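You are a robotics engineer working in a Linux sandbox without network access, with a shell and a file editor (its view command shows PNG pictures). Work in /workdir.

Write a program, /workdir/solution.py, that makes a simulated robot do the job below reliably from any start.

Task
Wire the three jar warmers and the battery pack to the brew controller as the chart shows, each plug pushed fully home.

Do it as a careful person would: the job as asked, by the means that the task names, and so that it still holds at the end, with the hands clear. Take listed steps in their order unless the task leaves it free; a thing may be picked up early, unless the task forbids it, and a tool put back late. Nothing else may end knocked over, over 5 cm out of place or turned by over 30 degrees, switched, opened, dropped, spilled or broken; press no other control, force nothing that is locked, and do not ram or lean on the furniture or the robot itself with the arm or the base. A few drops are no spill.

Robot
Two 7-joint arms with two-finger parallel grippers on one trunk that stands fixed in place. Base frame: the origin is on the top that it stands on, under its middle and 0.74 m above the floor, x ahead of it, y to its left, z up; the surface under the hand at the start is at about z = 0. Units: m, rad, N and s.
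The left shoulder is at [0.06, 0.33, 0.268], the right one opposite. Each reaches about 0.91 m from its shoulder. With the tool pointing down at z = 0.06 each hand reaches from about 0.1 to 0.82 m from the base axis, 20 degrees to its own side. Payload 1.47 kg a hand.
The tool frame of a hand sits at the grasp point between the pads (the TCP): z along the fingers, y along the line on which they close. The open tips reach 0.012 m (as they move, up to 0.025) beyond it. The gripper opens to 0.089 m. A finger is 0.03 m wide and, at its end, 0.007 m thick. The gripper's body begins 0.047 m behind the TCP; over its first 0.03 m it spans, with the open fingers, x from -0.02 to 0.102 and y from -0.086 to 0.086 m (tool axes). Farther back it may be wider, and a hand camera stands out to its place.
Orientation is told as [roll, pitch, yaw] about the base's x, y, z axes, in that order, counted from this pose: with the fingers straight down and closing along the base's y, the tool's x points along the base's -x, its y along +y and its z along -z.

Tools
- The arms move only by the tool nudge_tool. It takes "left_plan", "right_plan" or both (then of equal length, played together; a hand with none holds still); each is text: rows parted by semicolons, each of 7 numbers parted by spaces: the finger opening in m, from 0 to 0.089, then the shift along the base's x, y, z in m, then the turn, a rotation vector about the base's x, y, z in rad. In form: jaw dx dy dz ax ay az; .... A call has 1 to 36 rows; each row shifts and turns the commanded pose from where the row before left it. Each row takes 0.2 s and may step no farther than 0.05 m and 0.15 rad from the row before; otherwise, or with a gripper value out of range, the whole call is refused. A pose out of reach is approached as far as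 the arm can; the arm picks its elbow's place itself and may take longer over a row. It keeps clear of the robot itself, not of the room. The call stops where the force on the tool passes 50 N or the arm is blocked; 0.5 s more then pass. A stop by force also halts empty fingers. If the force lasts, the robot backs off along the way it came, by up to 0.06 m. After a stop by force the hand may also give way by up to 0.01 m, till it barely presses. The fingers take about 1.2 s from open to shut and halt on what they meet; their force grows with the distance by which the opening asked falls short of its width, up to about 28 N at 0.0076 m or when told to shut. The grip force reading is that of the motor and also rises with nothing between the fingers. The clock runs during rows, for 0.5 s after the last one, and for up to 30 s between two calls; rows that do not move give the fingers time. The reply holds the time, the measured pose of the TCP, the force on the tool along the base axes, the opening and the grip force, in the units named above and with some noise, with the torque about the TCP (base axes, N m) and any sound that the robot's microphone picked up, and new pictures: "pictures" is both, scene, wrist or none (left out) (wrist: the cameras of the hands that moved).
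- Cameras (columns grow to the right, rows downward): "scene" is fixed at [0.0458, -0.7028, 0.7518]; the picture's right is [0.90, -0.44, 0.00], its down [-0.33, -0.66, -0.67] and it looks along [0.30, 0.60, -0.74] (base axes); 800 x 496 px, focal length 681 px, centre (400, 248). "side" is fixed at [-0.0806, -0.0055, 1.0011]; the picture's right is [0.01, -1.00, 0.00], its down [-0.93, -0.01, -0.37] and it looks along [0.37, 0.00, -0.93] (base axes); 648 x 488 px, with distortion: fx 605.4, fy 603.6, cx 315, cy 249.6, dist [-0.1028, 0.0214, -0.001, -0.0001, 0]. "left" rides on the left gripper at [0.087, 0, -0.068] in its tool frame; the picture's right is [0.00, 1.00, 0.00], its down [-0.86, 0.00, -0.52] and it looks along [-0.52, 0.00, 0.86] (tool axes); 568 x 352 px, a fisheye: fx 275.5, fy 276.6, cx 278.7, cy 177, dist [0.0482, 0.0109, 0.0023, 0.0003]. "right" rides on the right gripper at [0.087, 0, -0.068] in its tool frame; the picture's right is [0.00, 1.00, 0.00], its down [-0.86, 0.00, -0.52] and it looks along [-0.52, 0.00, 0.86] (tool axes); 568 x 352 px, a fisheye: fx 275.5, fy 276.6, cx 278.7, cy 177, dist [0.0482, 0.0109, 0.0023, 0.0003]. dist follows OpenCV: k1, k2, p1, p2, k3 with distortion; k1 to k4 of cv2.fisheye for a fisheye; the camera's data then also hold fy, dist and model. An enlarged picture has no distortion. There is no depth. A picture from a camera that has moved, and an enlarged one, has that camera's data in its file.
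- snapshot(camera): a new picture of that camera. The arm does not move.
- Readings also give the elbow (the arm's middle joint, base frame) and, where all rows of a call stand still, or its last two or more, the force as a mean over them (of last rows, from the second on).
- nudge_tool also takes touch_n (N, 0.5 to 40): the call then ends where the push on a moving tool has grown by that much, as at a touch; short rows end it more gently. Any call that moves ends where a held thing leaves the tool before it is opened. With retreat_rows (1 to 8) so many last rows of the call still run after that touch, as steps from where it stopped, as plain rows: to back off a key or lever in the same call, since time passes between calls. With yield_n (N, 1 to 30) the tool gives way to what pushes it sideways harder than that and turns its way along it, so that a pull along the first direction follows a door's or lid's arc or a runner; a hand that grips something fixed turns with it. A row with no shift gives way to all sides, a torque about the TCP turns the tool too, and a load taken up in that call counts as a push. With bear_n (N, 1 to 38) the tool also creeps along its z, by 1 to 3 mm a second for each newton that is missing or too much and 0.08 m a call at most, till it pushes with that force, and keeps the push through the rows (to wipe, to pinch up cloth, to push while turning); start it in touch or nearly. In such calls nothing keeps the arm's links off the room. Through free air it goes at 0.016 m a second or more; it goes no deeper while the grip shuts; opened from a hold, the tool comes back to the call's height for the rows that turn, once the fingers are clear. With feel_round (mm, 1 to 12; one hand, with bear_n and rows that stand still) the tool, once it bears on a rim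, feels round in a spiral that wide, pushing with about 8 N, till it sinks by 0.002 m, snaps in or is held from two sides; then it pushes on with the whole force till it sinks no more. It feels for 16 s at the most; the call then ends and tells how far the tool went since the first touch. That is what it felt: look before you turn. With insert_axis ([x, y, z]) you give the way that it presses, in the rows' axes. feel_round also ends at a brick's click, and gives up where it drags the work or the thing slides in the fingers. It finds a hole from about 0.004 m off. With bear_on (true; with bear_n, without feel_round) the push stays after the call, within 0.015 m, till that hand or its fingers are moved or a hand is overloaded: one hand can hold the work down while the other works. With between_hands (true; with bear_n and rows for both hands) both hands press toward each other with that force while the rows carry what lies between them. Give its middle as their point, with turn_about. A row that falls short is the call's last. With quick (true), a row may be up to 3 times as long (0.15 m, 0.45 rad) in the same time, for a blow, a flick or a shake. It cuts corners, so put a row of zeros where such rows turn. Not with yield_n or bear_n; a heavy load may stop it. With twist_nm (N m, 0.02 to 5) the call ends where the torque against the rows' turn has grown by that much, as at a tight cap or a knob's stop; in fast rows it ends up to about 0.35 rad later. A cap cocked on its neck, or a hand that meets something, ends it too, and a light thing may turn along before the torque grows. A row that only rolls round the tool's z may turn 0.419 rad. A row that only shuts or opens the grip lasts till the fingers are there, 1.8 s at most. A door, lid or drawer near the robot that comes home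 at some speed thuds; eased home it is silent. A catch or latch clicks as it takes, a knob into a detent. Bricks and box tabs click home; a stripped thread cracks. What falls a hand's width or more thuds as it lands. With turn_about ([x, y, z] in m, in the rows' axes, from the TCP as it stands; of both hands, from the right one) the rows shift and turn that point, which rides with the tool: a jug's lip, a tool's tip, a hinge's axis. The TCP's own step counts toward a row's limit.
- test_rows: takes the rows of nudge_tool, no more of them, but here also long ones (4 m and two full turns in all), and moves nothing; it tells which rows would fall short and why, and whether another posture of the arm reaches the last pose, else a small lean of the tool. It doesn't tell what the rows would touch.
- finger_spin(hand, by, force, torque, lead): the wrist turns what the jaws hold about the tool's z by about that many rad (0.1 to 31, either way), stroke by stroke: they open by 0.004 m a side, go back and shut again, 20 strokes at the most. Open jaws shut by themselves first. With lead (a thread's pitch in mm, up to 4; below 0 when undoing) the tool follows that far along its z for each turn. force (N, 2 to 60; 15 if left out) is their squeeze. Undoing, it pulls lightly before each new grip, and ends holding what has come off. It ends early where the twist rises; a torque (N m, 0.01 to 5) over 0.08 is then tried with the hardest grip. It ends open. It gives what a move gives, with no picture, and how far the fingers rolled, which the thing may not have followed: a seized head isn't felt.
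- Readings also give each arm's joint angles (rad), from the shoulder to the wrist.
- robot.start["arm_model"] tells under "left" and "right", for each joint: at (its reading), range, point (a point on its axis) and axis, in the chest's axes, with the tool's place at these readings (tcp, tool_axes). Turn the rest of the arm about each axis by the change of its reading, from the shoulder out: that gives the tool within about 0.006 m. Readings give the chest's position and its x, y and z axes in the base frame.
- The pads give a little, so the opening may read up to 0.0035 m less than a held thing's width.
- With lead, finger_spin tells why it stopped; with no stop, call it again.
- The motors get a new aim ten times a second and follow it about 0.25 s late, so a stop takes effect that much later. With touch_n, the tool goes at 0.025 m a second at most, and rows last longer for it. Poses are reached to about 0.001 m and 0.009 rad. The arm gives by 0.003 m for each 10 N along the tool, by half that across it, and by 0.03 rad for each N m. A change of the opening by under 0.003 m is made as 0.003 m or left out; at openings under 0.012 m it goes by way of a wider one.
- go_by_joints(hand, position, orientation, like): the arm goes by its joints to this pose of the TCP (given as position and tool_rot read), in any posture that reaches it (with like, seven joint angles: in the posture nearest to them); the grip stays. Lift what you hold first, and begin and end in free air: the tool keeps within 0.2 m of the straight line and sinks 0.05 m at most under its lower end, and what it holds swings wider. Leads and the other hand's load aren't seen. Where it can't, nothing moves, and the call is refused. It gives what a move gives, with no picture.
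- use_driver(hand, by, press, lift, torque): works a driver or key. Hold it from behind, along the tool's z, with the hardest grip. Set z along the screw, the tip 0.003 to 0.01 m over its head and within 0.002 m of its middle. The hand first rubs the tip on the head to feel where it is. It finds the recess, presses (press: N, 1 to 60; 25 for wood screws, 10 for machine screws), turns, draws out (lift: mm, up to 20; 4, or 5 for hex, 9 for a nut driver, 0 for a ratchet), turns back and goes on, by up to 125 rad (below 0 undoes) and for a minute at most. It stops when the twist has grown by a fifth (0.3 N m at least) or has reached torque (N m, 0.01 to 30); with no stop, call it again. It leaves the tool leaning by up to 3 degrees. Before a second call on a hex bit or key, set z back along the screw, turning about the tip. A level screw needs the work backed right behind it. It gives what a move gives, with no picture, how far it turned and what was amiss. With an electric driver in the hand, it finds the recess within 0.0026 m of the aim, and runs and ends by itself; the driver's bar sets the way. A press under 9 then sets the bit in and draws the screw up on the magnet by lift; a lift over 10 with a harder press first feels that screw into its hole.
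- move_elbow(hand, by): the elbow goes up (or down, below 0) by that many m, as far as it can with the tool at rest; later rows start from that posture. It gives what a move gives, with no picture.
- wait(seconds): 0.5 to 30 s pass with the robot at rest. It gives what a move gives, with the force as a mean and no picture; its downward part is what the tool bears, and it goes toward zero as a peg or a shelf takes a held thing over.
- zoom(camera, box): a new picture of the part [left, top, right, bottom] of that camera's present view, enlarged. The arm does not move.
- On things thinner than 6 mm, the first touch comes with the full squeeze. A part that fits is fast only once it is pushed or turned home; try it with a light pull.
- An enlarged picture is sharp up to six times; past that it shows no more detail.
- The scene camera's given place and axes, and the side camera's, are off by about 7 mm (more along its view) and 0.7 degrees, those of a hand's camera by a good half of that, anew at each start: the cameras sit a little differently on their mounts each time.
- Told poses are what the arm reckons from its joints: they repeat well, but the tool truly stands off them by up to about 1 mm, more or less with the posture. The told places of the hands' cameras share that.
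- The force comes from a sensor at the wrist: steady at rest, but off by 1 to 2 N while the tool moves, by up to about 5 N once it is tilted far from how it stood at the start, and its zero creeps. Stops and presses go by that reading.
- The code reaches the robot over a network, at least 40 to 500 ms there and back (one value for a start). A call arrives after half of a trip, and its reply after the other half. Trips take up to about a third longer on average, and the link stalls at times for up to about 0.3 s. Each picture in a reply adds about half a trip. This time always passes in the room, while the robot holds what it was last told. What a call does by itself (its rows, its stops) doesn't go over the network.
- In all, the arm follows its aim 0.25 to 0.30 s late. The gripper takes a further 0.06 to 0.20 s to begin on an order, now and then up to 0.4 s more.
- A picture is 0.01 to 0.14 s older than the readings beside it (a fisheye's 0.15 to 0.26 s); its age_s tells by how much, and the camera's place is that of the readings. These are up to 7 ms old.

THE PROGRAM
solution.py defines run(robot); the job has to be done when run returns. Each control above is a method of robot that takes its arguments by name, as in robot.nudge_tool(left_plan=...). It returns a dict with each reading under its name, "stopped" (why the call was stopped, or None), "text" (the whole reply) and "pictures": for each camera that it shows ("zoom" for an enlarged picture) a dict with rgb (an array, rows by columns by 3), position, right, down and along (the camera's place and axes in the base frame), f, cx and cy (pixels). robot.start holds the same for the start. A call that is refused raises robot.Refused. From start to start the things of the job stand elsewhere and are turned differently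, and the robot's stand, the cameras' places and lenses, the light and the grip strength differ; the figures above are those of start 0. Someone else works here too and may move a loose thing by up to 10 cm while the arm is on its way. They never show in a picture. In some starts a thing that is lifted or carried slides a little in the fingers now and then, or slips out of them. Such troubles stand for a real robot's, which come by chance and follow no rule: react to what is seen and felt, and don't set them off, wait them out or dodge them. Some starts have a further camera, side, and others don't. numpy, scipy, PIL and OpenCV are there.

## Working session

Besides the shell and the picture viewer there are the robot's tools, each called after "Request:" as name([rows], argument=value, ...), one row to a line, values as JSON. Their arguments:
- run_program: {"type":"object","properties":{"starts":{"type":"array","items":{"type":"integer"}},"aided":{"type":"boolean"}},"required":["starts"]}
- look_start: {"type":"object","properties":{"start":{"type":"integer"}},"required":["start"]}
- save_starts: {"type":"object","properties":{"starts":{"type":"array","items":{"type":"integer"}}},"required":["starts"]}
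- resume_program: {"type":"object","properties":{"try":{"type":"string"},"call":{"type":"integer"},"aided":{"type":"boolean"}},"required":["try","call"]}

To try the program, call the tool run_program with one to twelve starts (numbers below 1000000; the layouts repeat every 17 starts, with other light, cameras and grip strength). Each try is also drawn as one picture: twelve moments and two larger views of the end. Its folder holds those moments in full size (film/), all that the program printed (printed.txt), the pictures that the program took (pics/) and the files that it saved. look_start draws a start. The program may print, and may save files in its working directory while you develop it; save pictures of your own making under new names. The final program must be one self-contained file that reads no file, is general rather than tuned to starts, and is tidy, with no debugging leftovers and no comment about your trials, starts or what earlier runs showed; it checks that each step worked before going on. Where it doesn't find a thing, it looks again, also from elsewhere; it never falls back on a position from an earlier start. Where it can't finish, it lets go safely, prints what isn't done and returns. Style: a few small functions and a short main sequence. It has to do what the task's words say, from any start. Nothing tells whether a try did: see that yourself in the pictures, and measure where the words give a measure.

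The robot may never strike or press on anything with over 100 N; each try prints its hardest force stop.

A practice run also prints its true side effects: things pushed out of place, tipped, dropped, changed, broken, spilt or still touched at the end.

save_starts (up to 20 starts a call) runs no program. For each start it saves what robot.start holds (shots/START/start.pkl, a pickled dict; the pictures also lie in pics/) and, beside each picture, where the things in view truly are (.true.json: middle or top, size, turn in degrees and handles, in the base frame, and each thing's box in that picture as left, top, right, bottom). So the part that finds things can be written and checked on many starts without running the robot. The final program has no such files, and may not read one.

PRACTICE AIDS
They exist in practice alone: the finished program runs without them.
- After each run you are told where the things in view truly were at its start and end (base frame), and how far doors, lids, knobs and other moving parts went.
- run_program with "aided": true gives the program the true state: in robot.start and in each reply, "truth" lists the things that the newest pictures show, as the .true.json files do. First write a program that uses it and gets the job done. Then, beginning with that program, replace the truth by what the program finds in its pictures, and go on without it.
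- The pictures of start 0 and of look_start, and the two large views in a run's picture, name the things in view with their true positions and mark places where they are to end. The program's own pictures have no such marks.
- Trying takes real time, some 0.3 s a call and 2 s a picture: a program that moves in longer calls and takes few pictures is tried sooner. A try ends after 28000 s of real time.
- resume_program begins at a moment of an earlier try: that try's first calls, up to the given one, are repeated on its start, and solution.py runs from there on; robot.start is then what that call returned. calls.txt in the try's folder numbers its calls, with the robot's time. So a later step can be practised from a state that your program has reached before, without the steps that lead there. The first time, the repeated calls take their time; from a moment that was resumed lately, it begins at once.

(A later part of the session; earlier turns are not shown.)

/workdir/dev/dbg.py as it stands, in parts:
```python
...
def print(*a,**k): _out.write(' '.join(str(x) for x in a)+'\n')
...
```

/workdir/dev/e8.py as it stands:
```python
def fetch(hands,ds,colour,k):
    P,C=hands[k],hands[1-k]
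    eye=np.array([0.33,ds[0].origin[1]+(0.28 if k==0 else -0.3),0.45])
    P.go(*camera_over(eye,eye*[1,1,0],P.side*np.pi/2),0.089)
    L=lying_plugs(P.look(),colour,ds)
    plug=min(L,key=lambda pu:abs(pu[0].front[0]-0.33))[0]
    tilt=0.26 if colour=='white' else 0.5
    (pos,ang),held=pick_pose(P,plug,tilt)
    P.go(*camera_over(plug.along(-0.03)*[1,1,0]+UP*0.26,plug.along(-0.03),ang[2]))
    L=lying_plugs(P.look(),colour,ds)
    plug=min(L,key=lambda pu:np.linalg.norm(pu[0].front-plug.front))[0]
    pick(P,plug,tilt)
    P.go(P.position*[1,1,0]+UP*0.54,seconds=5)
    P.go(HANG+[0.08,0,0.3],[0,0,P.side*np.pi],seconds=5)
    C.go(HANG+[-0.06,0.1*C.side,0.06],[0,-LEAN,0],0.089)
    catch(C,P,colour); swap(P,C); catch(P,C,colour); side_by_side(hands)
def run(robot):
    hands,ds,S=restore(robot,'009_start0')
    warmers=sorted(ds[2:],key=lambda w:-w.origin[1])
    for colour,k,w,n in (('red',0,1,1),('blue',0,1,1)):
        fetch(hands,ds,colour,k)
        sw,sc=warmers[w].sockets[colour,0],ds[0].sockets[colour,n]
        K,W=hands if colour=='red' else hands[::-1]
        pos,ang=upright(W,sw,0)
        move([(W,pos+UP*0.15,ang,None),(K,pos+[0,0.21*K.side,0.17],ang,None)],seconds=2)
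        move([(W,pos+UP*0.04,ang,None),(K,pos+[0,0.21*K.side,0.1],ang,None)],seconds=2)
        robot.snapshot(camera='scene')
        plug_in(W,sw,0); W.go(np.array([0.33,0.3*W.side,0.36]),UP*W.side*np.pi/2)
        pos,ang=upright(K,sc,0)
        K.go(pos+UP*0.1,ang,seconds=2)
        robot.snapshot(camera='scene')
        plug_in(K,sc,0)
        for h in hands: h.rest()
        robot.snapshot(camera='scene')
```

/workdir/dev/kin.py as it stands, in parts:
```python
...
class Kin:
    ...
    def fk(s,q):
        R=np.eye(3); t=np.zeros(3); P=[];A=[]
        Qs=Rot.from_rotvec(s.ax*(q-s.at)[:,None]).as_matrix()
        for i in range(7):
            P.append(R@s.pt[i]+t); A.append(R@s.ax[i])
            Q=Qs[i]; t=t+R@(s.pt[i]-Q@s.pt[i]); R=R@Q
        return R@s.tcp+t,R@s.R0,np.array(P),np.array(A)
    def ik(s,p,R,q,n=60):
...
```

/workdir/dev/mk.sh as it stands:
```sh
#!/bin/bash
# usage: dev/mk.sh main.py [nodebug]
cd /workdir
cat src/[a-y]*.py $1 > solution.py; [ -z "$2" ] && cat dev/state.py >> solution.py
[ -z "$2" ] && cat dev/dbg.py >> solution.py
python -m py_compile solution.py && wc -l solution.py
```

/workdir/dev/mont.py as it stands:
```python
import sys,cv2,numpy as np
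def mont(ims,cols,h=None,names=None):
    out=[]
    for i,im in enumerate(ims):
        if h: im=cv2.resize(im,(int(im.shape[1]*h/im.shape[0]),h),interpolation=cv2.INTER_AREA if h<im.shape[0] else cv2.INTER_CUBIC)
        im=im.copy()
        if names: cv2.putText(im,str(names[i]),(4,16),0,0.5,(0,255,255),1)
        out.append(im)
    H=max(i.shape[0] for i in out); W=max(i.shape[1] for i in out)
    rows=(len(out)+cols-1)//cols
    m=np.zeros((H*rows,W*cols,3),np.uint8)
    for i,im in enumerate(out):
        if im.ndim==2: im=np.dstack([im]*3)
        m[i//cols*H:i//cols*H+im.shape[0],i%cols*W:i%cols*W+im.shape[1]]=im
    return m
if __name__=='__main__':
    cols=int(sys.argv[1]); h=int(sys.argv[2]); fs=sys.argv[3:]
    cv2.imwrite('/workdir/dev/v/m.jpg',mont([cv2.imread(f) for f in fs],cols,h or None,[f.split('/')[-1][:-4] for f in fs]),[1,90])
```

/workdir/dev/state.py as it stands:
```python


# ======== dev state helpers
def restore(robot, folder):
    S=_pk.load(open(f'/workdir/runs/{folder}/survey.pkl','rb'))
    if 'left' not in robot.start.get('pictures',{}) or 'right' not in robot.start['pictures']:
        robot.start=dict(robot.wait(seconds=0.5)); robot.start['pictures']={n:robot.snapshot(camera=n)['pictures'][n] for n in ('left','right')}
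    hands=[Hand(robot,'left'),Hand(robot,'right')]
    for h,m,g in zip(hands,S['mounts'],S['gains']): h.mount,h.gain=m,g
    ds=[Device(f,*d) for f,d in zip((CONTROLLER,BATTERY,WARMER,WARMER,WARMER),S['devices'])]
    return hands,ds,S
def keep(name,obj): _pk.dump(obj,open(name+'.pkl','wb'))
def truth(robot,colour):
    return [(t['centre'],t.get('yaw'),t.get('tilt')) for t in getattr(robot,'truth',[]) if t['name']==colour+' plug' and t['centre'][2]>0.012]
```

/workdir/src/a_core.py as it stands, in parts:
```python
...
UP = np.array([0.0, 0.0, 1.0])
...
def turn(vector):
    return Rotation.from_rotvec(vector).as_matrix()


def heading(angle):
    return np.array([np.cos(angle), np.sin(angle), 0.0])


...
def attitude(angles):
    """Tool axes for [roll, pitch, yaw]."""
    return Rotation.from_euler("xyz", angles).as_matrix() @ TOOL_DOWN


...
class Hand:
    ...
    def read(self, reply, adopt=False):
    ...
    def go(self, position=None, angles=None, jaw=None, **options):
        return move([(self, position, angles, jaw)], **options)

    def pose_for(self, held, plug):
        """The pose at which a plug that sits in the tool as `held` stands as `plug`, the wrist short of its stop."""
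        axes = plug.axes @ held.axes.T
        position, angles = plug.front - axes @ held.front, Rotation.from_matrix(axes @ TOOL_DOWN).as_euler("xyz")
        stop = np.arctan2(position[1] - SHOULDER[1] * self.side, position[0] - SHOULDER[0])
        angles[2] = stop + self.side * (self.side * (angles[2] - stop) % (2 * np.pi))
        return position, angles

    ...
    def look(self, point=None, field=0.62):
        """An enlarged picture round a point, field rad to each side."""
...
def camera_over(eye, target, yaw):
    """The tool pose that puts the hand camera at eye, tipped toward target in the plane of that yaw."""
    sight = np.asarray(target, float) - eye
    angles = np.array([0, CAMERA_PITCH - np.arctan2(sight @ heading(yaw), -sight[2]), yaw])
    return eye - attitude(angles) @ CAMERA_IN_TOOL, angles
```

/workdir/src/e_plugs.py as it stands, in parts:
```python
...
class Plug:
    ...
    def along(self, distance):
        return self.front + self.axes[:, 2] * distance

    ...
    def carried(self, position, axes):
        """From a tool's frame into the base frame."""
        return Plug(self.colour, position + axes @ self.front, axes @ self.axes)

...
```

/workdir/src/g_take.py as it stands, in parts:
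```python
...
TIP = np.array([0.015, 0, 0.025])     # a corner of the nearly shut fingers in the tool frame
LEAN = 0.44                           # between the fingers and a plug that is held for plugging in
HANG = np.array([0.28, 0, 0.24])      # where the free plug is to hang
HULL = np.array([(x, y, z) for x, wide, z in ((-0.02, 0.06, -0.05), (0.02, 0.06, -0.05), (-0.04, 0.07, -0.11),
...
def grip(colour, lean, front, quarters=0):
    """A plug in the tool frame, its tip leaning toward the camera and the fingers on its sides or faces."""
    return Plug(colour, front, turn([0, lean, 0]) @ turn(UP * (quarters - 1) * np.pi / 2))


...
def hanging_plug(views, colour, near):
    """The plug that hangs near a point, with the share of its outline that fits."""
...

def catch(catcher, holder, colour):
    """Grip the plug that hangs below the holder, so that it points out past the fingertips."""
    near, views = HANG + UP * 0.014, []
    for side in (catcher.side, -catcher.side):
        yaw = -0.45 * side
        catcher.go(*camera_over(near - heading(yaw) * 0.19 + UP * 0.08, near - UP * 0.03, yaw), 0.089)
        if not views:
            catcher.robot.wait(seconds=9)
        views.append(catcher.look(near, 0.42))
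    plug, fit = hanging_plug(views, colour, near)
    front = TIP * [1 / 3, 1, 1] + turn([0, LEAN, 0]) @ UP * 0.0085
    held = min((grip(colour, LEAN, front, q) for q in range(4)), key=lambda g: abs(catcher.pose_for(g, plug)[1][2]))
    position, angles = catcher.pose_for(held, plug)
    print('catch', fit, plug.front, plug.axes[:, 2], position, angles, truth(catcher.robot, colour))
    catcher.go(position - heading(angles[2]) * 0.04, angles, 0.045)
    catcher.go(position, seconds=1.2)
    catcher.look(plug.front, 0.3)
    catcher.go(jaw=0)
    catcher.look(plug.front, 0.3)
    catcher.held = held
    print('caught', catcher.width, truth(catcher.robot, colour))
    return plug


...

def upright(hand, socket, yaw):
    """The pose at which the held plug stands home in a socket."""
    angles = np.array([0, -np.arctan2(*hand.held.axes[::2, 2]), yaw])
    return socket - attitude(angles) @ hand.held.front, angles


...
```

```bash
cd /workdir; sed -n '14,34p' runs/012_start0/log.txt | cut -c1-330; python dev/mont.py 4 330 $(ls runs/012_start0/pics/*zoom.png | tail -n 4); cp dev/v/m.jpg dev/v/m1.jpg; ls runs/012_start0/film
```

```text
  [14] t=104.5 nudge_tool R p[0.2202, -0.1009, 0.2996] r[0.004, -0.443, -0.002] f[1.0, 1.7, 0.3] w0.0888/0.1 q[0.79, -0.95, 0.35, 2.63, -0.1, 1.2, -2.08]  
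  [15] t=106.9 nudge_tool R p[0.2079, -0.0352, 0.3162] r[0.0, -0.499, 0.454] f[0.7, 1.8, -0.2] w0.0888/0.0 q[0.93, -0.87, 0.3, 2.61, -0.11, 1.0, -2.38]  
  [16] t=116.8 wait {'seconds': 9} 
  [17] zoom right
  [18] t=121.3 nudge_tool R p[0.2073, 0.0348, 0.3157] r[0.0, -0.501, -0.448] f[1.0, 1.4, 0.5] w0.0888/0.1 q[0.42, -0.36, 0.9, 2.07, -0.22, 1.39, -1.37]  
  [19] zoom right
catch 0.8524590163934426 [0.2845 0.0079 0.2196] [ 0.0887  0.0015 -0.9961] [0.2759 0.0102 0.2522] [ 0.0411 -0.521  -0.4158] [([0.352, 0.0, 0.517], -90.0, 61), ([0.284, 0.008, 0.233], 74.0, 3)]
  [20] t=124.2 nudge_tool R p[0.2391, 0.0266, 0.2522] r[0.042, -0.52, -0.415] f[0.9, 1.8, 0.6] w0.0453/0.1 q[0.42, -0.37, 0.86, 2.29, -0.27, 1.12, -1.36]  
  [21] t=126.5 nudge_tool R p[0.2759, 0.0101, 0.2517] r[0.044, -0.52, -0.417] f[1.0, 1.7, 0.5] w0.0453/0.0 q[0.4, -0.37, 0.79, 2.32, -0.3, 1.06, -1.44]  
  [22] zoom right
  [23] t=129.2 nudge_tool R p[0.2758, 0.0101, 0.2516] r[0.044, -0.52, -0.417] f[0.8, 1.5, 0.5] w0.0131/27.9 q[0.4, -0.37, 0.79, 2.32, -0.3, 1.06, -1.44]  
  [24] zoom right
caught 0.0131 [([0.352, 0.0, 0.517], -90.0, 61), ([0.284, 0.007, 0.234], 67.0, 4)]
  [25] t=136.4 nudge_tool L p[0.322, 0.0602, 0.4304] r[-0.007, -0.115, 1.199] f[-0.7, -10.0, 1.7] w0.0131/27.9 q[0.3, -0.28, 0.45, 1.71, 0.01, 1.72, -1.2] R p[0.2894, -0.0566, 0.3167] r[-0.026, -0.33, -0.143] f[1.4, 11.2, -1.6] w0.0131/28.0 q[0.55, -0.57, 0.4, 2.33, -0.09, 1.21, -2.06]  ['left hand out of reach, approached as fa
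  [26] t=137.5 nudge_tool L p[0.322, 0.0597, 0.4306] r[-0.007, -0.115, 1.197] f[-0.3, -3.5, 0.6] w0.0131/27.9 q[0.3, -0.28, 0.45, 1.71, 0.01, 1.72, -1.21] R p[0.2894, -0.0561, 0.3169] r[-0.036, -0.33, -0.138] f[0.7, 4.0, -0.2] w0.0131/28.0 q[0.55, -0.56, 0.41, 2.32, -0.1, 1.22, -2.06]  ['stops so far: 1', 'stopped in row 1 (left
Traceback (most recent call last):
  File "solution.py", line 823, in run
    try: return _run(_Log(robot))
                ~~~~^^^^^^^^^^^^^
  File "solution.py", line 764, in run
    fetch(hands,ds,colour,k)
00_67s.png
01_74s.png
02_81s.png
03_86s.png
04_92s.png
05_98s.png
06_98s.png
07_105s.png
08_117s.png
09_124s.png
10_136s.png
11_138s.png
```

View /workdir/dev/v/m1.jpg

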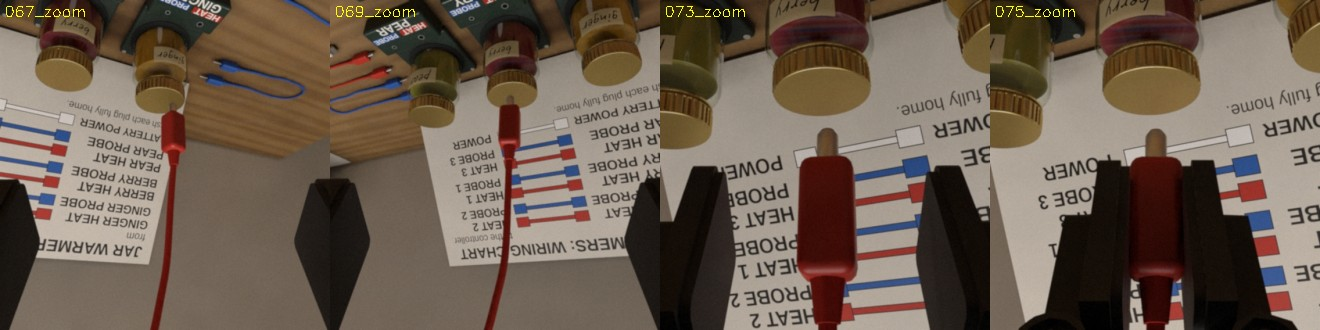

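View /workdir/runs/012_start0/film.png

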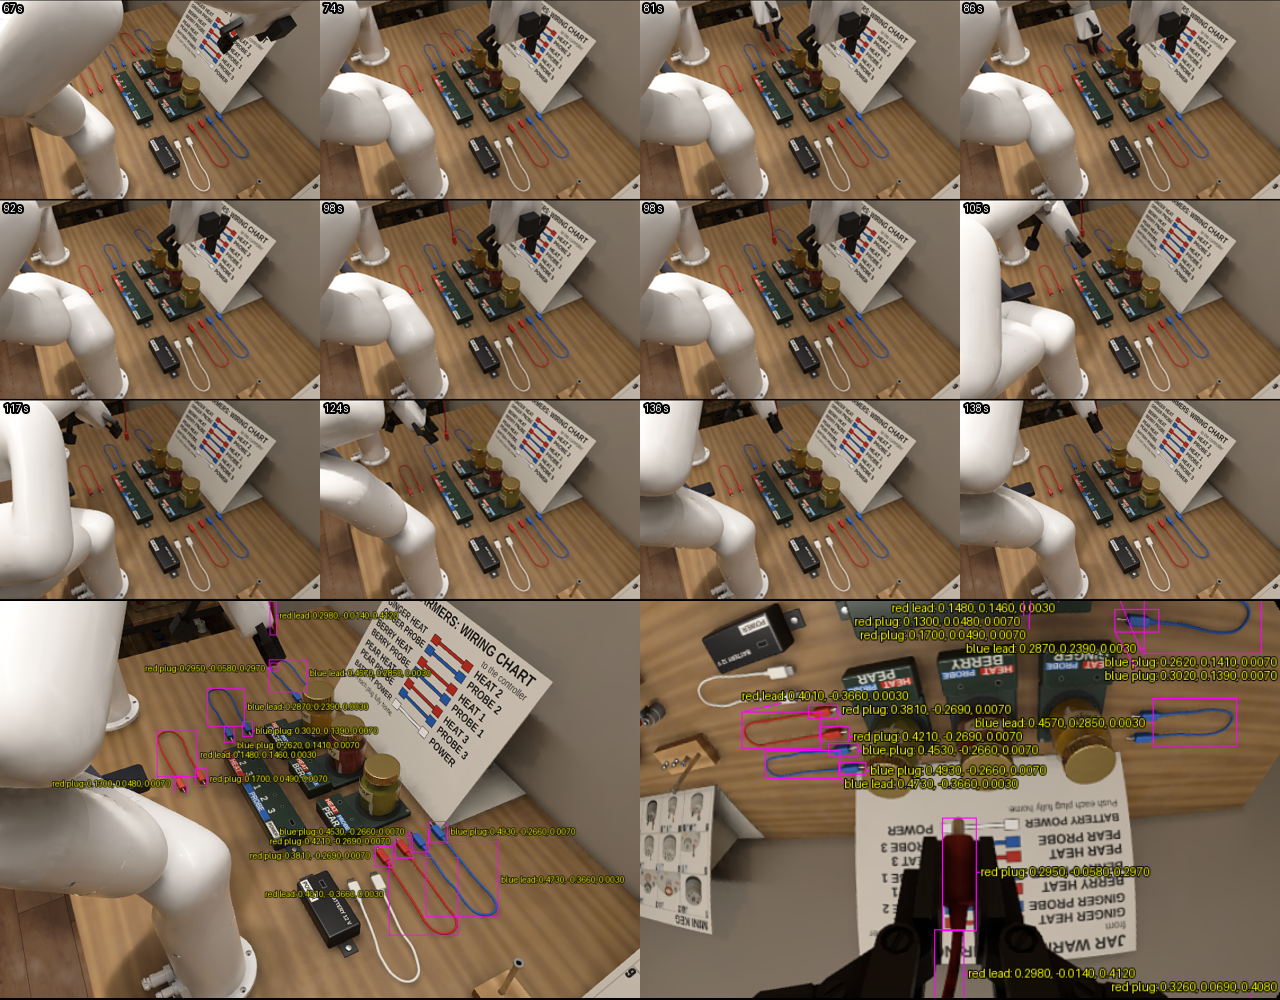

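```bash
cd /workdir
cat > dev/two.py <<'EOF'
from kin import Kin
from off import *
KIN={1:Kin('left'),-1:Kin('right')}
def spheres(side,q,jaw):
    p,R,P,A=KIN[side].fk(q); S=[]
    def seg(a,b,r,n,name):
        for t in np.linspace(0,1,n): S.append((*(a+(b-a)*t),r,name))
    T=lambda *v:p+R@np.array(v)
    for s in(-1,1):
        seg(T(0,s*(jaw/2+0.004),0.012),T(0,s*(jaw/2+0.018),-0.04),0.015,4,0)
        seg(T(0,s*(jaw/2+0.018),-0.04),T(0,s*(0.042+0.28*jaw),-0.085),0.02,3,0)
    seg(T(0,0,-0.09),T(0,0,-0.247),0.046,7,1)
    seg(T(0.087,0,-0.068),T(0.05,0,-0.14),0.024,4,2); seg(T(-0.045,0,-0.125),T(-0.045,0,-0.125),0.02,1,2)
    seg(T(0,0,-0.247),P[4],0.052,3,3); seg(P[4]-A[5]*0.04,P[4]+A[5]*0.04,0.045,3,3)
    seg(P[4],P[3],0.05,10,4); seg(P[3],P[0],0.06,8,5)
    return np.array(S)
NM=['finger','hand','camera','wrist','fore','upper']
class Two:
    def __init__(s):
        s.pose={}; s.q={}; s.jaw={1:0.013,-1:0.013}; s.posts=[]
        for d in(1,-1):
            s.pose[d]=(np.array([0.33,0.3*d,0.36]),UP*d*np.pi/2)
            s.q[d],ok=KIN[d].ik(s.pose[d][0],attitude(s.pose[d][1]),np.array([0.1,-0.7,0,2.3,0,1.55,-1.45])); assert ok
    def move(s,name,goals,n=14,quiet=False):
        worst=(9,);fail=[];far=0;sing=9;room=9
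        for t in np.linspace(0,1,n+1)[1:]:
            at={d:s.pose[d][0] for d in(1,-1)}
            for d,(p,a) in goals.items():
                pp=s.pose[d][0]+t*(np.array(p)-s.pose[d][0]); aa=s.pose[d][1]+t*(np.array(a)-s.pose[d][1]); at[d]=pp
                s.q[d],ok=KIN[d].ik(pp,attitude(aa),s.q[d]); sing=min(sing,abs(s.q[d][5]))
                if not ok: fail.append((d,round(t,2)))
            a,b=spheres(1,s.q[1],s.jaw[1]),spheres(-1,s.q[-1],s.jaw[-1])
            D=np.linalg.norm(a[:,None,:3]-b[None,:,:3],axis=2)-a[:,None,3]-b[None,:,3]; i,j=np.unravel_index(D.argmin(),D.shape)
            worst=min(worst,(round(D.min(),3),round(t,2),NM[int(a[i,4])],NM[int(b[j,4])])); far=max(far,np.linalg.norm(at[1]-at[-1]))
            ab=np.vstack([a,b]); room=min(room,(np.hypot(ab[:,0],ab[:,1])-ab[:,3]-0.04).min())
        for d,(p,a) in goals.items(): s.pose[d]=(np.array(p,float),np.array(a,float))
        if not quiet: print(f'{name:12s} gap {float(worst[0]):.3f} at {float(worst[1])} L{worst[2]} R{worst[3]} apart {far:.3f} q6 {sing:.2f} pole {room:.3f}',fail[:3] or '',[s.q[d].round(1).tolist() for d in goals])
        return worst[0],fail,far,sing
EOF
cat > dev/t3.py <<'EOF'
from two import *
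H=np.array([0.28,0,0.22]); LEAN=0.44
def hold(s,off,drop,lift=0): return H+[0,-off*s,drop+lift],[0,1.05,s*np.pi/2]
for s in(1,-1):
    T=Two(); print('picker',s)
    T.move('lift',{s:([0.33,0.15*s,0.55],[0,0.5,s*np.pi/2])})
    T.move('present',{s:hold(s,0.045,0.35,0.07)})
    T.jaw[-s]=0.089; c=-s
    T.move('come',{c:(H+[-0.06,0.1*c,0.09],[0,-LEAN,0])})
    near=H+UP*0.014
    for yaw in(-0.45*c,0.45*c): T.move('view',{c:camera_over(near-heading(yaw)*0.19+UP*0.08,near-UP*0.03,yaw)})
    T.move('lower',{s:hold(s,0.045,0.35)})
    for yaw in(-0.45*c,0.45*c): T.move('view',{c:camera_over(near-heading(yaw)*0.19+UP*0.08,near-UP*0.03,yaw)})
    T.jaw[c]=0.045
    for yaw in(-0.4,0.4): T.move('catch',{c:(H+[-0.008,0,0.032],[0,-0.52,yaw])})
    T.jaw[c]=0.013
    T.move('side',{d:(H+[0.02,0.115*d,0.2],[0,0.25,0.7*d]) for d in(1,-1)})
    T.move('swap',{c:hold(c,0.065,0.315,0.07),s:(H+[-0.01,0,0.13],[0,-0.5,0])})
    T.jaw[s]=0.089
    for yaw in(-0.45*s,0.45*s): T.move('view',{s:camera_over(near-heading(yaw)*0.19+UP*0.08,near-UP*0.03,yaw)})
    T.move('lower',{c:hold(c,0.065,0.315)})
    for yaw in(-0.45*s,0.45*s): T.move('view',{s:camera_over(near-heading(yaw)*0.19+UP*0.08,near-UP*0.03,yaw)})
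    T.jaw[s]=0.045
    for yaw in(-0.4,0.4): T.move('catch',{s:(H+[-0.008,0,0.032],[0,-0.52,yaw])})
    T.jaw[s]=0.013
    T.move('side',{d:(H+[0.02,0.115*d,0.2],[0,0.25,0.7*d]) for d in(1,-1)})
    T.move('side2',{d:(H+[0.05,0.115*d,0.05],[0,-LEAN,0]) for d in(1,-1)})
EOF
cd dev; python t3.py
```

```text
picker 1
lift         gap 0.317 at 1.0 Lcamera Rwrist apart 0.589 q6 1.61 pole 0.235  [[0.2, -0.5, -0.0, 1.7, 0.5, 1.8, -1.2]]
present      gap 0.156 at 1.0 Lfinger Rwrist apart 0.478 q6 1.30 pole 0.175  [[0.3, -0.5, 0.2, 1.8, 1.0, 1.3, -1.0]]
come         gap 0.056 at 0.57 Lfinger Rwrist apart 0.374 q6 1.22 pole 0.060  [[0.8, -1.0, 0.4, 2.6, -0.1, 1.2, -2.1]]
view         gap 0.125 at 0.07 Lfinger Rwrist apart 0.352 q6 0.94 pole 0.041  [[0.9, -0.9, 0.3, 2.7, -0.1, 0.9, -2.4]]
view         gap 0.118 at 1.0 Lfore Rwrist apart 0.361 q6 0.96 pole -0.045  [[0.4, -0.4, 1.0, 2.1, -0.2, 1.3, -1.4]]
lower        gap 0.078 at 1.0 Lfinger Rwrist apart 0.356 q6 1.20 pole -0.035  [[0.3, -0.6, 0.2, 2.0, 1.1, 1.2, -1.1]]
view         gap 0.085 at 0.07 Lfinger Rwrist apart 0.293 q6 0.94 pole -0.045  [[0.9, -0.9, 0.3, 2.7, -0.1, 0.9, -2.4]]
view         gap 0.078 at 1.0 Lfinger Rwrist apart 0.295 q6 0.96 pole -0.045  [[0.4, -0.4, 1.0, 2.1, -0.2, 1.3, -1.4]]
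catch        gap 0.069 at 1.0 Lfinger Rwrist apart 0.321 q6 1.10 pole -0.032  [[0.3, -0.4, 0.8, 2.3, -0.2, 1.1, -1.5]]
catch        gap 0.070 at 0.07 Lfinger Rwrist apart 0.321 q6 0.66 pole 0.016  [[0.7, -0.6, 0.4, 2.6, -0.2, 0.7, -2.3]]
side         gap -0.006 at 0.5 Lcamera Rwrist apart 0.296 q6 0.78 pole 0.059  [[0.4, -0.4, 0.1, 1.9, 0.3, 1.8, -1.9], [0.4, -0.4, 0.1, 1.9, 0.3, 1.7, -1.9]]
swap         gap -0.026 at 0.57 Lwrist Rcamera apart 0.263 q6 1.14 pole 0.020  [[0.4, -0.5, 0.2, 1.9, 1.0, 1.2, -1.0], [0.6, -0.6, 0.5, 2.3, -0.2, 1.1, -2.0]]
view         gap 0.050 at 0.07 Lwrist Rfinger apart 0.319 q6 0.94 pole 0.020  [[0.9, -0.9, 0.3, 2.7, -0.1, 0.9, -2.4]]
view         gap 0.096 at 1.0 Lwrist Rfore apart 0.333 q6 0.96 pole -0.046  [[0.3, -0.4, 1.0, 2.1, -0.2, 1.3, -1.4]]
lower        gap 0.062 at 1.0 Lwrist Rfinger apart 0.328 q6 1.08 pole -0.035  [[0.4, -0.6, 0.2, 2.1, 1.1, 1.1, -1.2]]
view         gap 0.067 at 0.07 Lwrist Rfinger apart 0.267 q6 0.94 pole -0.046  [[0.9, -0.9, 0.3, 2.7, -0.1, 0.9, -2.4]]
view         gap 0.062 at 1.0 Lwrist Rfinger apart 0.269 q6 0.96 pole -0.046  [[0.3, -0.4, 1.0, 2.1, -0.2, 1.3, -1.4]]
catch        gap 0.060 at 1.0 Lwrist Rfinger apart 0.290 q6 0.66 pole -0.037  [[0.7, -0.6, 0.4, 2.6, -0.2, 0.7, -2.3]]
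catch        gap 0.046 at 1.0 Lwrist Rfinger apart 0.290 q6 0.68 pole 0.016  [[0.3, -0.4, 0.9, 2.3, -0.2, 1.1, -1.5]]
side         gap -0.031 at 0.5 Lwrist Rcamera apart 0.267 q6 1.13 pole 0.026  [[0.3, -0.4, 0.2, 1.9, 0.3, 1.8, -1.9], [0.4, -0.4, 0.1, 1.9, 0.3, 1.7, -1.9]]
side2        gap 0.092 at 0.71 Lfinger Rfinger apart 0.230 q6 0.89 pole 0.121  [[0.5, -0.8, 0.3, 2.7, -0.1, 0.9, -2.4], [0.6, -0.7, 0.2, 2.6, -0.2, 0.9, -2.3]]
picker -1
lift         gap 0.317 at 1.0 Lwrist Rcamera apart 0.589 q6 1.61 pole 0.235  [[0.2, -0.5, -0.0, 1.7, 0.5, 1.8, -1.2]]
present      gap 0.156 at 1.0 Lwrist Rfinger apart 0.478 q6 1.30 pole 0.175  [[0.3, -0.5, 0.2, 1.8, 1.0, 1.3, -1.0]]
come         gap 0.056 at 0.57 Lwrist Rfinger apart 0.374 q6 1.22 pole 0.060  [[0.8, -1.0, 0.4, 2.6, -0.1, 1.2, -2.1]]
view         gap 0.125 at 0.07 Lwrist Rfinger apart 0.352 q6 0.94 pole 0.041  [[0.9, -0.9, 0.3, 2.7, -0.1, 0.9, -2.4]]
view         gap 0.118 at 1.0 Lwrist Rfore apart 0.361 q6 0.96 pole -0.045  [[0.4, -0.4, 1.0, 2.1, -0.2, 1.3, -1.4]]
lower        gap 0.078 at 1.0 Lwrist Rfinger apart 0.356 q6 1.20 pole -0.035  [[0.3, -0.6, 0.2, 2.0, 1.1, 1.2, -1.1]]
view         gap 0.085 at 0.07 Lwrist Rfinger apart 0.293 q6 0.94 pole -0.045  [[0.9, -0.9, 0.3, 2.7, -0.1, 0.9, -2.4]]
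view         gap 0.078 at 1.0 Lwrist Rfinger apart 0.295 q6 0.96 pole -0.045  [[0.4, -0.4, 1.0, 2.1, -0.2, 1.3, -1.4]]
catch        gap 0.081 at 1.0 Lwrist Rfinger apart 0.321 q6 0.66 pole -0.036  [[0.7, -0.6, 0.4, 2.6, -0.2, 0.7, -2.3]]
catch        gap 0.069 at 1.0 Lwrist Rfinger apart 0.321 q6 0.68 pole 0.016  [[0.3, -0.4, 0.8, 2.3, -0.2, 1.1, -1.5]]
side         gap -0.018 at 0.36 Lhand Rfinger apart 0.296 q6 1.13 pole 0.026  [[0.3, -0.4, 0.2, 1.9, 0.3, 1.8, -1.9], [0.4, -0.4, 0.1, 1.9, 0.3, 1.8, -1.9]]
swap         gap -0.026 at 0.57 Lcamera Rwrist apart 0.263 q6 1.14 pole 0.020  [[0.3, -0.5, 0.3, 1.9, 1.1, 1.2, -1.1], [0.6, -0.6, 0.5, 2.3, -0.2, 1.1, -2.0]]
view         gap 0.050 at 0.07 Lfinger Rwrist apart 0.319 q6 0.94 pole 0.020  [[0.9, -0.9, 0.3, 2.7, -0.1, 0.9, -2.4]]
view         gap 0.092 at 1.0 Lfore Rwrist apart 0.333 q6 0.96 pole -0.046  [[0.3, -0.4, 1.0, 2.1, -0.2, 1.3, -1.4]]
lower        gap 0.059 at 1.0 Lfore Rwrist apart 0.328 q6 1.13 pole -0.035  [[0.3, -0.6, 0.3, 2.1, 1.1, 1.1, -1.2]]
view         gap 0.068 at 0.07 Lfinger Rwrist apart 0.267 q6 0.94 pole -0.046  [[0.9, -0.9, 0.3, 2.7, -0.1, 0.9, -2.4]]
view         gap 0.059 at 1.0 Lfore Rwrist apart 0.269 q6 0.96 pole -0.046  [[0.3, -0.4, 1.0, 2.1, -0.2, 1.3, -1.4]]
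catch        gap 0.046 at 1.0 Lfinger Rwrist apart 0.290 q6 1.09 pole -0.033  [[0.3, -0.4, 0.9, 2.3, -0.2, 1.1, -1.5]]
catch        gap 0.050 at 0.07 Lfinger Rwrist apart 0.290 q6 0.66 pole 0.016  [[0.7, -0.6, 0.4, 2.6, -0.2, 0.7, -2.3]]
side         gap -0.018 at 0.5 Lcamera Rwrist apart 0.267 q6 0.78 pole 0.058  [[0.3, -0.4, 0.1, 1.9, 0.3, 1.8, -1.9], [0.4, -0.4, 0.1, 1.9, 0.3, 1.8, -1.9]]
side2        gap 0.092 at 0.71 Lfinger Rfinger apart 0.230 q6 0.89 pole 0.122  [[0.5, -0.7, 0.3, 2.7, -0.1, 0.9, -2.3], [0.6, -0.7, 0.3, 2.6, -0.2, 0.9, -2.3]]
```

```bash
cd /workdir; cat > dev/t3.py <<'EOF'
from two import *
H=np.array([0.33,0,0.22]); LEAN=0.44
def hold(s,off,drop,lift=0): return H+[0,-off*s,drop+lift],[0,1.05,s*np.pi/2]
def aside(s): return H+[0.04,0.13*s,0.17],[0,1.05,s*np.pi/2]
for s in(1,):
    T=Two(); print('picker',s)
    T.move('lift',{s:([0.33,0.15*s,0.55],[0,0.5,s*np.pi/2])})
    T.move('present',{s:hold(s,0.045,0.35,0.07)})
    T.jaw[-s]=0.089; c=-s
    near=H+UP*0.014
    Y=(-0.65,0.2)
    for yaw in Y: T.move('view',{c:camera_over(near-heading(yaw*c)*0.19+UP*0.08,near-UP*0.03,yaw*c)})
    T.move('lower',{s:hold(s,0.045,0.35)})
    for yaw in Y[:1]: T.move('view',{c:camera_over(near-heading(yaw*c)*0.19+UP*0.08,near-UP*0.03,yaw*c)})
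    T.jaw[c]=0.045
    for yaw in(-0.4,0.4): T.move('catch',{c:(H+[-0.008,0,0.032],[0,-0.52,yaw])})
    T.jaw[c]=0.013
    T.move('aside',{s:aside(s)})
    T.move('swap',{c:aside(c),s:(H+[-0.01,0,0.11],[0,-0.5,0])})
    T.move('up',{c:hold(c,0.065,0.315,0.07)})
    T.jaw[s]=0.089
    for yaw in Y: T.move('view',{s:camera_over(near-heading(yaw*s)*0.19+UP*0.08,near-UP*0.03,yaw*s)})
    T.move('lower',{c:hold(c,0.065,0.315)})
    for yaw in Y[:1]: T.move('view',{s:camera_over(near-heading(yaw*s)*0.19+UP*0.08,near-UP*0.03,yaw*s)})
    T.jaw[s]=0.045
    for yaw in(-0.4,0.4): T.move('catch',{s:(H+[-0.008,0,0.032],[0,-0.52,yaw])})
    T.jaw[s]=0.013
    T.move('aside',{c:aside(c)})
    T.move('side2',{d:(H+[0.0,0.115*d,0.05],[0,-LEAN,0]) for d in(1,-1)})
EOF
cd dev; python t3.py
```

```text
picker 1
lift         gap 0.317 at 1.0 Lcamera Rwrist apart 0.589 q6 1.61 pole 0.235  [[0.2, -0.5, -0.0, 1.7, 0.5, 1.8, -1.2]]
present      gap 0.166 at 1.0 Lfinger Rwrist apart 0.478 q6 1.31 pole 0.204  [[0.3, -0.4, 0.2, 1.7, 1.0, 1.3, -1.1]]
view         gap 0.069 at 0.43 Lfinger Rwrist apart 0.370 q6 0.81 pole 0.106  [[0.9, -0.8, 0.1, 2.7, -0.1, 0.8, -2.7]]
view         gap 0.136 at 0.07 Lfinger Rwrist apart 0.358 q6 0.82 pole -0.003  [[0.5, -0.5, 0.7, 2.3, -0.2, 1.1, -1.7]]
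lower        gap 0.108 at 1.0 Lfinger Rwrist apart 0.353 q6 1.20 pole -0.003  [[0.3, -0.5, 0.2, 1.9, 1.0, 1.2, -1.2]]
view         gap 0.103 at 1.0 Lfinger Rwrist apart 0.290 q6 0.81 pole -0.000  [[0.9, -0.8, 0.1, 2.7, -0.1, 0.8, -2.7]]
catch        gap 0.068 at 1.0 Lfinger Rwrist apart 0.321 q6 0.80 pole 0.055  [[0.3, -0.3, 0.7, 2.3, -0.4, 1.1, -1.5]]
catch        gap 0.070 at 0.07 Lfinger Rwrist apart 0.321 q6 0.59 pole 0.065  [[0.6, -0.5, 0.3, 2.6, -0.2, 0.6, -2.4]]
aside        gap 0.068 at 0.64 Lfinger Rcamera apart 0.307 q6 1.21 pole 0.094  [[0.2, -0.6, -0.2, 2.4, 1.0, 1.3, -1.8]]
swap         gap 0.006 at 0.57 Lcamera Rcamera apart 0.184 q6 0.79 pole 0.066  [[0.2, -0.6, -0.2, 2.4, 1.0, 1.3, -1.8], [0.6, -0.5, 0.4, 2.3, -0.3, 1.0, -2.0]]
up           gap 0.020 at 0.5 Lcamera Rfinger apart 0.283 q6 1.21 pole 0.066  [[0.3, -0.4, 0.2, 1.8, 1.0, 1.2, -1.1]]
view         gap 0.062 at 0.07 Lwrist Rfinger apart 0.316 q6 0.81 pole 0.065  [[0.9, -0.8, 0.1, 2.7, -0.1, 0.8, -2.7]]
view         gap 0.113 at 0.07 Lwrist Rfinger apart 0.329 q6 0.82 pole -0.003  [[0.5, -0.5, 0.7, 2.3, -0.2, 1.1, -1.7]]
lower        gap 0.091 at 1.0 Lwrist Rfinger apart 0.324 q6 1.11 pole -0.003  [[0.3, -0.5, 0.2, 2.0, 1.1, 1.1, -1.2]]
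view         gap 0.085 at 1.0 Lhand Rfinger apart 0.263 q6 0.81 pole 0.000  [[0.9, -0.8, 0.1, 2.7, -0.1, 0.8, -2.7]]
catch        gap 0.060 at 1.0 Lwrist Rfinger apart 0.290 q6 0.60 pole 0.095  [[0.7, -0.5, 0.3, 2.6, -0.3, 0.6, -2.4]]
catch        gap 0.043 at 1.0 Lwrist Rfinger apart 0.290 q6 0.62 pole 0.067  [[0.4, -0.3, 0.7, 2.3, -0.4, 1.1, -1.5]]
aside        gap 0.040 at 0.29 Lwrist Rfinger apart 0.278 q6 1.12 pole 0.068  [[0.2, -0.6, -0.2, 2.4, 1.0, 1.3, -1.8]]
side2        gap 0.063 at 0.5 Lhand Rcamera apart 0.230 q6 0.89 pole 0.069  [[0.6, -0.7, 0.2, 2.6, -0.2, 0.9, -2.2], [0.5, -0.7, 0.3, 2.6, -0.2, 0.9, -2.3]]
```

```bash
cd /workdir; python - <<'EOF'
p='src/g_take.py'; s=open(p).read()
s=s.replace("HANG = np.array([0.28, 0, 0.24])","HANG = np.array([0.33, 0, 0.23])")
a=s.index('def catch('); b=s.index('def upright(')
s=s[:a]+'''def holding(hand, lift=0.0):
    """The pose from which the lead's other plug hangs at HANG, or higher by lift."""
    angles = np.array([0, 1.05, hand.side * np.pi / 2])
    plug = hand.held.carried(np.zeros(3), attitude(angles))
    half_bend = np.arccos(plug.axes[2, 2]) / 2
    sag = 0.058 * (heading(angles[2]) * np.sin(half_bend) - UP * np.cos(half_bend)) - UP * 0.279
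    return HANG + UP * lift - plug.along(-0.037) - sag, angles


def aside(hand):
    return HANG + [0.04, 0.13 * hand.side, 0.17], np.array([0, 1.05, hand.side * np.pi / 2])


def catch(catcher, holder):
    """Grip the plug that hangs below the holder, so that it points out past the fingertips."""
    colour, near = holder.held.colour, HANG + UP * 0.014
    poses = [camera_over(near - heading(yaw) * 0.19 + UP * 0.08, near - UP * 0.03, yaw)
             for yaw in (-0.65 * catcher.side, 0.2 * catcher.side)]
    backs, views = [], []
    for pose in poses:
        move([(catcher, *pose, 0.089), (holder, *holding(holder, 0.07), None)], seconds=2)
        backs.append(catcher.look(near, 0.42))
    holder.go(*holding(holder), seconds=2)
    catcher.robot.wait(seconds=5)
    for pose in poses[::-1]:
        catcher.go(*pose)
        views.append(catcher.look(near, 0.42))
    keep(f'hang_{catcher.robot.n}', dict(colour=colour, mount=catcher.mount, gain=catcher.gain, truth=truth(catcher.robot, colour),
         backs=[v.picture for v in backs[::-1]], views=[v.picture for v in views]))
    plug, fit = hanging_plug(views, colour, near)
    front = TIP * [1 / 3, 1, 1] + turn([0, LEAN, 0]) @ UP * 0.0085
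    held = min((grip(colour, LEAN, front, q) for q in range(4)), key=lambda g: abs(catcher.pose_for(g, plug)[1][2]))
    position, angles = catcher.pose_for(held, plug)
    print('catch', fit, plug.front, plug.axes[:, 2], position, angles, truth(catcher.robot, colour))
    catcher.go(position - heading(angles[2]) * 0.04, angles, 0.045)
    catcher.go(position, seconds=1.2)
    catcher.go(jaw=0)
    catcher.look(plug.front, 0.3)
    catcher.held = held
    print('caught', catcher.width, truth(catcher.robot, colour))
    holder.go(*aside(holder), seconds=2)
    move([(hand, HANG + [0, 0.115 * hand.side, 0.07], [0, -LEAN, 0], None) for hand in (catcher, holder)])


def let_hang(hand, holder):
    """Lower a plug until it all but hangs from the other hand, and let it go."""
    move([(holder, *aside(holder), None), (hand, HANG + [-0.01, 0, 0.06], [0, -0.5, 0], None)])
    holder.go(*holding(holder), seconds=2)
    hand.robot.snapshot(camera='scene')
    hand.go(jaw=0.05)
    hand.go(hand.position + [-0.06, 0, 0.01], seconds=1.5)
    hand.held = None


'''+s[b:]
open(p,'w').write(s)
p='dev/e8.py'; s=open(p).read()
a=s.index("    P.go(P.position*"); b=s.index("def run(")
s=s[:a]+'''    P.go(P.position*[1,1,0]+UP*0.56,seconds=5)
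    P.go(*holding(P,0.07),seconds=4.2)
    catch(C,P); let_hang(P,C); catch(P,C)
'''+s[b:]
open(p,'w').write(s)
EOF
dev/mk.sh dev/e8.py
```

```text
839 solution.py
```

Request:
resume_program(try="009_start0", call=33, aided=true)

```text
start 0: the program crashed; ended at 237 s after 59 calls; force stops 0; side effects: none; picture: runs/013_start0/film.png
truly, at the start (base frame, m): red lead middle [0.148, 0.146, 0.003]; red plug middle [0.13, 0.048, 0.007], turned -178.0 degrees; red plug middle [0.17, 0.049, 0.007], turned -178.0 degrees; red lead middle [0.401, -0.366, 0.003]; red plug middle [0.381, -0.269, 0.007], turned -180.0 degrees; red plug middle [0.421, -0.269, 0.007], turned -180.0 degrees; red lead middle [0.386, 0.287, 0.003]; red plug middle [0.369, 0.189, 0.007], turned -178.0 degrees; red plug middle [0.409, 0.191, 0.007], turned -178.0 degrees; blue lead middle [0.473, -0.366, 0.003]; blue plug middle [0.453, -0.266, 0.007], turned -180.0 degrees; blue plug middle [0.493, -0.266, 0.007], turned -180.0 degrees; blue lead middle [0.287, 0.239, 0.003]; blue plug middle [0.262, 0.141, 0.007], turned 177.0 degrees; blue plug middle [0.302, 0.139, 0.007], turned 177.0 degrees; blue lead middle [0.457, 0.285, 0.003]
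truly, at the end (base frame, m): red lead middle [0.148, 0.146, 0.003]; red plug middle [0.13, 0.048, 0.007], turned -178.0 degrees; red plug middle [0.17, 0.049, 0.007], turned -178.0 degrees; red lead middle [0.401, -0.366, 0.003]; red plug middle [0.381, -0.269, 0.007], turned -180.0 degrees; red plug middle [0.421, -0.269, 0.007], turned -180.0 degrees; red lead middle [0.3, 0.156, 0.03]; red plug middle [0.335, 0.081, 0.035], turned -16.0 degrees; red plug middle [0.395, 0.136, 0.007], turned -17.0 degrees; blue lead middle [0.473, -0.366, 0.003]; blue plug middle [0.453, -0.266, 0.007], turned -180.0 degrees; blue plug middle [0.493, -0.266, 0.007], turned -180.0 degrees; blue lead middle [0.286, 0.239, 0.003]; blue plug middle [0.262, 0.141, 0.007], turned 178.0 degrees; blue plug middle [0.302, 0.139, 0.007], turned 177.0 degrees; blue lead middle [0.457, 0.285, 0.003]
Traceback (most recent call last):
  File "solution.py", line 837, in run
    try: return _run(_Log(robot))
                ~~~~^^^^^^^^^^^^^
  File "solution.py", line 785, in run
    plug_in(W,sw,0); W.go(np.array([0.33,0.3*W.side,0.36]),UP*W.side*np.pi/2)
    ~~~~~~~^^^^^^^^
  File "solution.py", line 756, in plug_in
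    hand.go(hand.position - heading(yaw) * 0.015 + UP * 0.05, seconds=1.2)
    ~~~~~~~^^^^^^^^^^^^^^^^^^^^^^^^^^^^^^^^^^^^^^^^^^^^^^^^^^^^^^^^^^^^^^^
  File "solution.py", line 112, in go
    return move([(self, position, angles, jaw)], **options)
  File "solution.py", line 184, in move
    raise Trouble(f"a hand fell short of its goal ({reply['stopped']})")
<run_path>.Trouble: a hand fell short of its goal (None)
```

```bash
cd /workdir; cat > dev/lg.py <<'EOF'
import sys,re
run=sys.argv[1]; a=int(sys.argv[2]) if len(sys.argv)>2 else 0; b=int(sys.argv[3]) if len(sys.argv)>3 else 9999
n=0
for l in open(f'/workdir/runs/{run}/log.txt'):
    m=re.match(r'  \[(\d+)\]',l)
    if m: n=int(m[1])
    if not a<=n<=b or re.search(r'\] (zoom|snapshot|test_rows: every)',l): continue
    l=re.sub(r' q\[.*?\]','',l); l=l.replace('nudge_tool ','').replace('0.','.').replace(', ',',').replace('the commanded pose is now the measured one','')
    print(l.rstrip()[:330])
EOF
python dev/lg.py 013_start0 11 59 | grep -v "^  File\|^    "; python dev/mont.py 4 300 $(ls runs/013_start0/pics/*{zoom,scene}.png | sort | tail -n 11)
```

```text
  [11] t=86.5 L p[.3689,.1939,.0308] r[-.003,.503,1.6] f[.0,-.3,.5] w.0131/27.9
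  [12] t=92.4 L p[.3692,.1933,.5601] r[-.003,.505,1.6] f[-.2,-.2,-.1] w.0131/27.7
  [13] t=97.6 L p[.3301,-.0304,.6597] r[-.009,1.054,1.564] f[.0,-.1,-.3] w.0131/28.0
  [14] t=105.7 L p[.3303,-.0302,.6596] r[-.009,1.054,1.564] f[.0,.0,-.2] w.0129/27.9 R p[.265,-.0487,.3058] r[-.003,-.501,.646] f[.4,1.7,-.6] w.0888/.1
  [16] t=11.2 L p[.3303,-.0303,.6595] r[-.009,1.054,1.564] f[.1,.0,-.1] w.0129/28.1 R p[.2504,.016,.3058] r[.002,-.504,-.196] f[1.1,1.9,.3] w.0888/.1
  [18] t=113.9 L p[.3304,-.03,.5899] r[-.01,1.054,1.564] f[.0,-.1,-.3] w.0129/28.4
  [19] t=119.8 wait {'seconds': 5}
  [20] t=12.9 R p[.2504,.016,.3058] r[.002,-.504,-.205] f[1.0,1.5,.3] w.0888/.1
  [22] t=125.3 R p[.265,-.0488,.3055] r[.0,-.504,.649] f[.7,1.6,-.4] w.0888/.1
catch .9838709677419355 [.3376 .003  .2292] [ .0448 -.0314 -.9985] [.3301 .0049 .2621] [-.0279 -.4887 -.1311] [([.331,-.047,.572],18.0,122),([.338,.003,.244],-11.0,3)]
  [24] t=13.1 R p[.2902,.0105,.2619] r[-.028,-.487,-.133] f[.9,1.4,.2] w.0453/.1
  [25] t=132.2 R p[.3302,.0054,.261] r[-.028,-.487,-.133] f[1.0,1.8,.5] w.0453/.1
  [26] t=134.0 R p[.3292,.0052,.2614] r[-.028,-.487,-.133] f[1.1,1.5,.2] w.0/18.0
caught .0 [([.331,-.047,.572],18.0,122),([.362,.0,.245],-12.0,4)]
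  [28] t=137.8 L p[.3697,.1301,.4002] r[-.009,1.054,1.565] f[-.1,-.5,-.3] w.0129/27.8
  [29] t=145.6 L p[.33,.1152,.2999] r[-.002,-.435,.0] f[.0,-.3,.1] w.0131/27.8 R p[.3297,-.1138,.2996] r[.0,-.445,.0] f[.8,1.8,.0] w.0/18.2
  [30] t=153.3 L p[.3196,.0,.2901] r[.002,-.492,-.003] f[.0,-.5,.1] w.0131/27.7 R p[.3698,-.1295,.3996] r[.007,1.044,-1.561] f[-1.4,.4,-2.1] w.0/17.4
  [31] t=156.3 R p[.3299,.0472,.5538] r[-.004,1.053,-1.578] f[-1.5,.1,-2.1] w.0/17.8
  [33] t=158.7 L p[.3197,-.0001,.2901] r[-.003,-.501,-.002] f[.1,-.5,.2] w.0499/.0  ['heard: thud']
  [34] t=161.3 L p[.2599,-.0004,.2999] r[.0,-.496,-.005] f[.0,-.3,.1] w.0499/.2
  [35] t=164.4 L p[.265,.049,.3057] r[.0,-.503,-.656] f[-.2,-.5,.0] w.0888/.0 R p[.3298,.0473,.623] r[-.005,1.053,-1.578] f[-1.5,.1,-2.0] w.0/17.5
  [37] t=168.8 L p[.2502,-.016,.3064] r[-.003,-.501,.194] f[-.1,-.7,.2] w.0888/.0 R p[.3297,.0472,.6229] r[-.005,1.053,-1.578] f[-1.5,.2,-2.0] w.0/18.3
  [39] t=172.6 R p[.3299,.0475,.5537] r[-.004,1.053,-1.578] f[-1.4,.4,-1.9] w.0/17.9
  [40] t=178.5 wait {'seconds': 5}
  [41] t=179.6 L p[.2502,-.0159,.3064] r[-.003,-.501,.194] f[-.1,-.6,.1] w.0888/.1
  [43] t=184.1 L p[.2653,.049,.3058] r[.002,-.499,-.655] f[.2,-.1,.0] w.0888/.1
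catch .27586206896551724 [ .27   -.0363  .1988] [ .6199  .0148 -.7846] [ .2456 -.033   .2219] [ .6599 -.877  -1.0834] [([.335,.081,.035],-16.0,90)]
  [45] t=189.1 L p[.2266,.0016,.2217] r[.656,-.876,-1.084] f[.3,-.8,.0] w.0449/.1
  [46] t=191.2 L p[.2456,-.0332,.2219] r[.656,-.876,-1.084] f[.1,-.8,.0] w.0449/.1
  [47] t=193.3 L p[.2454,-.0334,.2218] r[.656,-.876,-1.084] f[.0,-.6,.1] w.0/22.4
caught .0 [([.335,.081,.035],-16.0,90)]
  [49] t=196.9 R p[.3705,-.1296,.3993] r[-.005,1.053,-1.579] f[-1.5,.2,-1.9] w.0/18.0
  [50] t=204.6 L p[.3299,.1144,.3] r[.002,-.443,-.007] f[-.1,-.7,-.2] w.0/22.5 R p[.3297,-.1148,.2992] r[.002,-.442,-.003] f[.5,1.3,-.2] w.0/18.1
  [51] t=207.6 L p[.3583,.1798,.2314] r[.002,-.443,-.007] f[-.3,-.5,-.1] w.0/22.4 R p[.3582,-.0284,.2112] r[.002,-.44,-.003] f[.7,1.3,.1] w.0/17.4
  [52] t=21.7 L p[.3577,.1802,.1612] r[.002,-.442,-.007] f[-.1,-.6,.3] w.0/22.5 R p[.358,-.0289,.1007] r[.002,-.441,-.004] f[.6,1.3,.2] w.0/17.9
  [54] t=212.8 R p[.358,-.0286,.0732] r[.003,-.441,-.004] f[.4,1.3,.0] w.0/17.7
hover [ .3644 -.0296  .0282] [([.335,.081,.035],-16.0,90)]
  [56] t=231.8 R p[.3523,-.0288,.0564] r[-.016,-.438,-.002] f[-3.8,-13.3,13.9] w.0/17.7 {'bear_n': 25,'feel_round': 5,'insert_axis': [0,0,-1]} ['the right tool went since the first touch: [-.0057,-.0002,.0]']
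in [-.006   .0008 -.0051]
[([.335,.081,.035],-16.0,90)]
  [58] t=234.8 R p[.3523,-.0288,.0569] r[-.017,-.438,-.002] f[.9,.2,2.1] w.0037/.1
  [59] t=236.9 R p[.3364,-.0226,.1043] r[-.002,-.445,.0] f[.8,1.2,.1] w.0039/.1
Traceback (most recent call last):
<run_path>.Trouble: a hand fell short of its goal (None)
```

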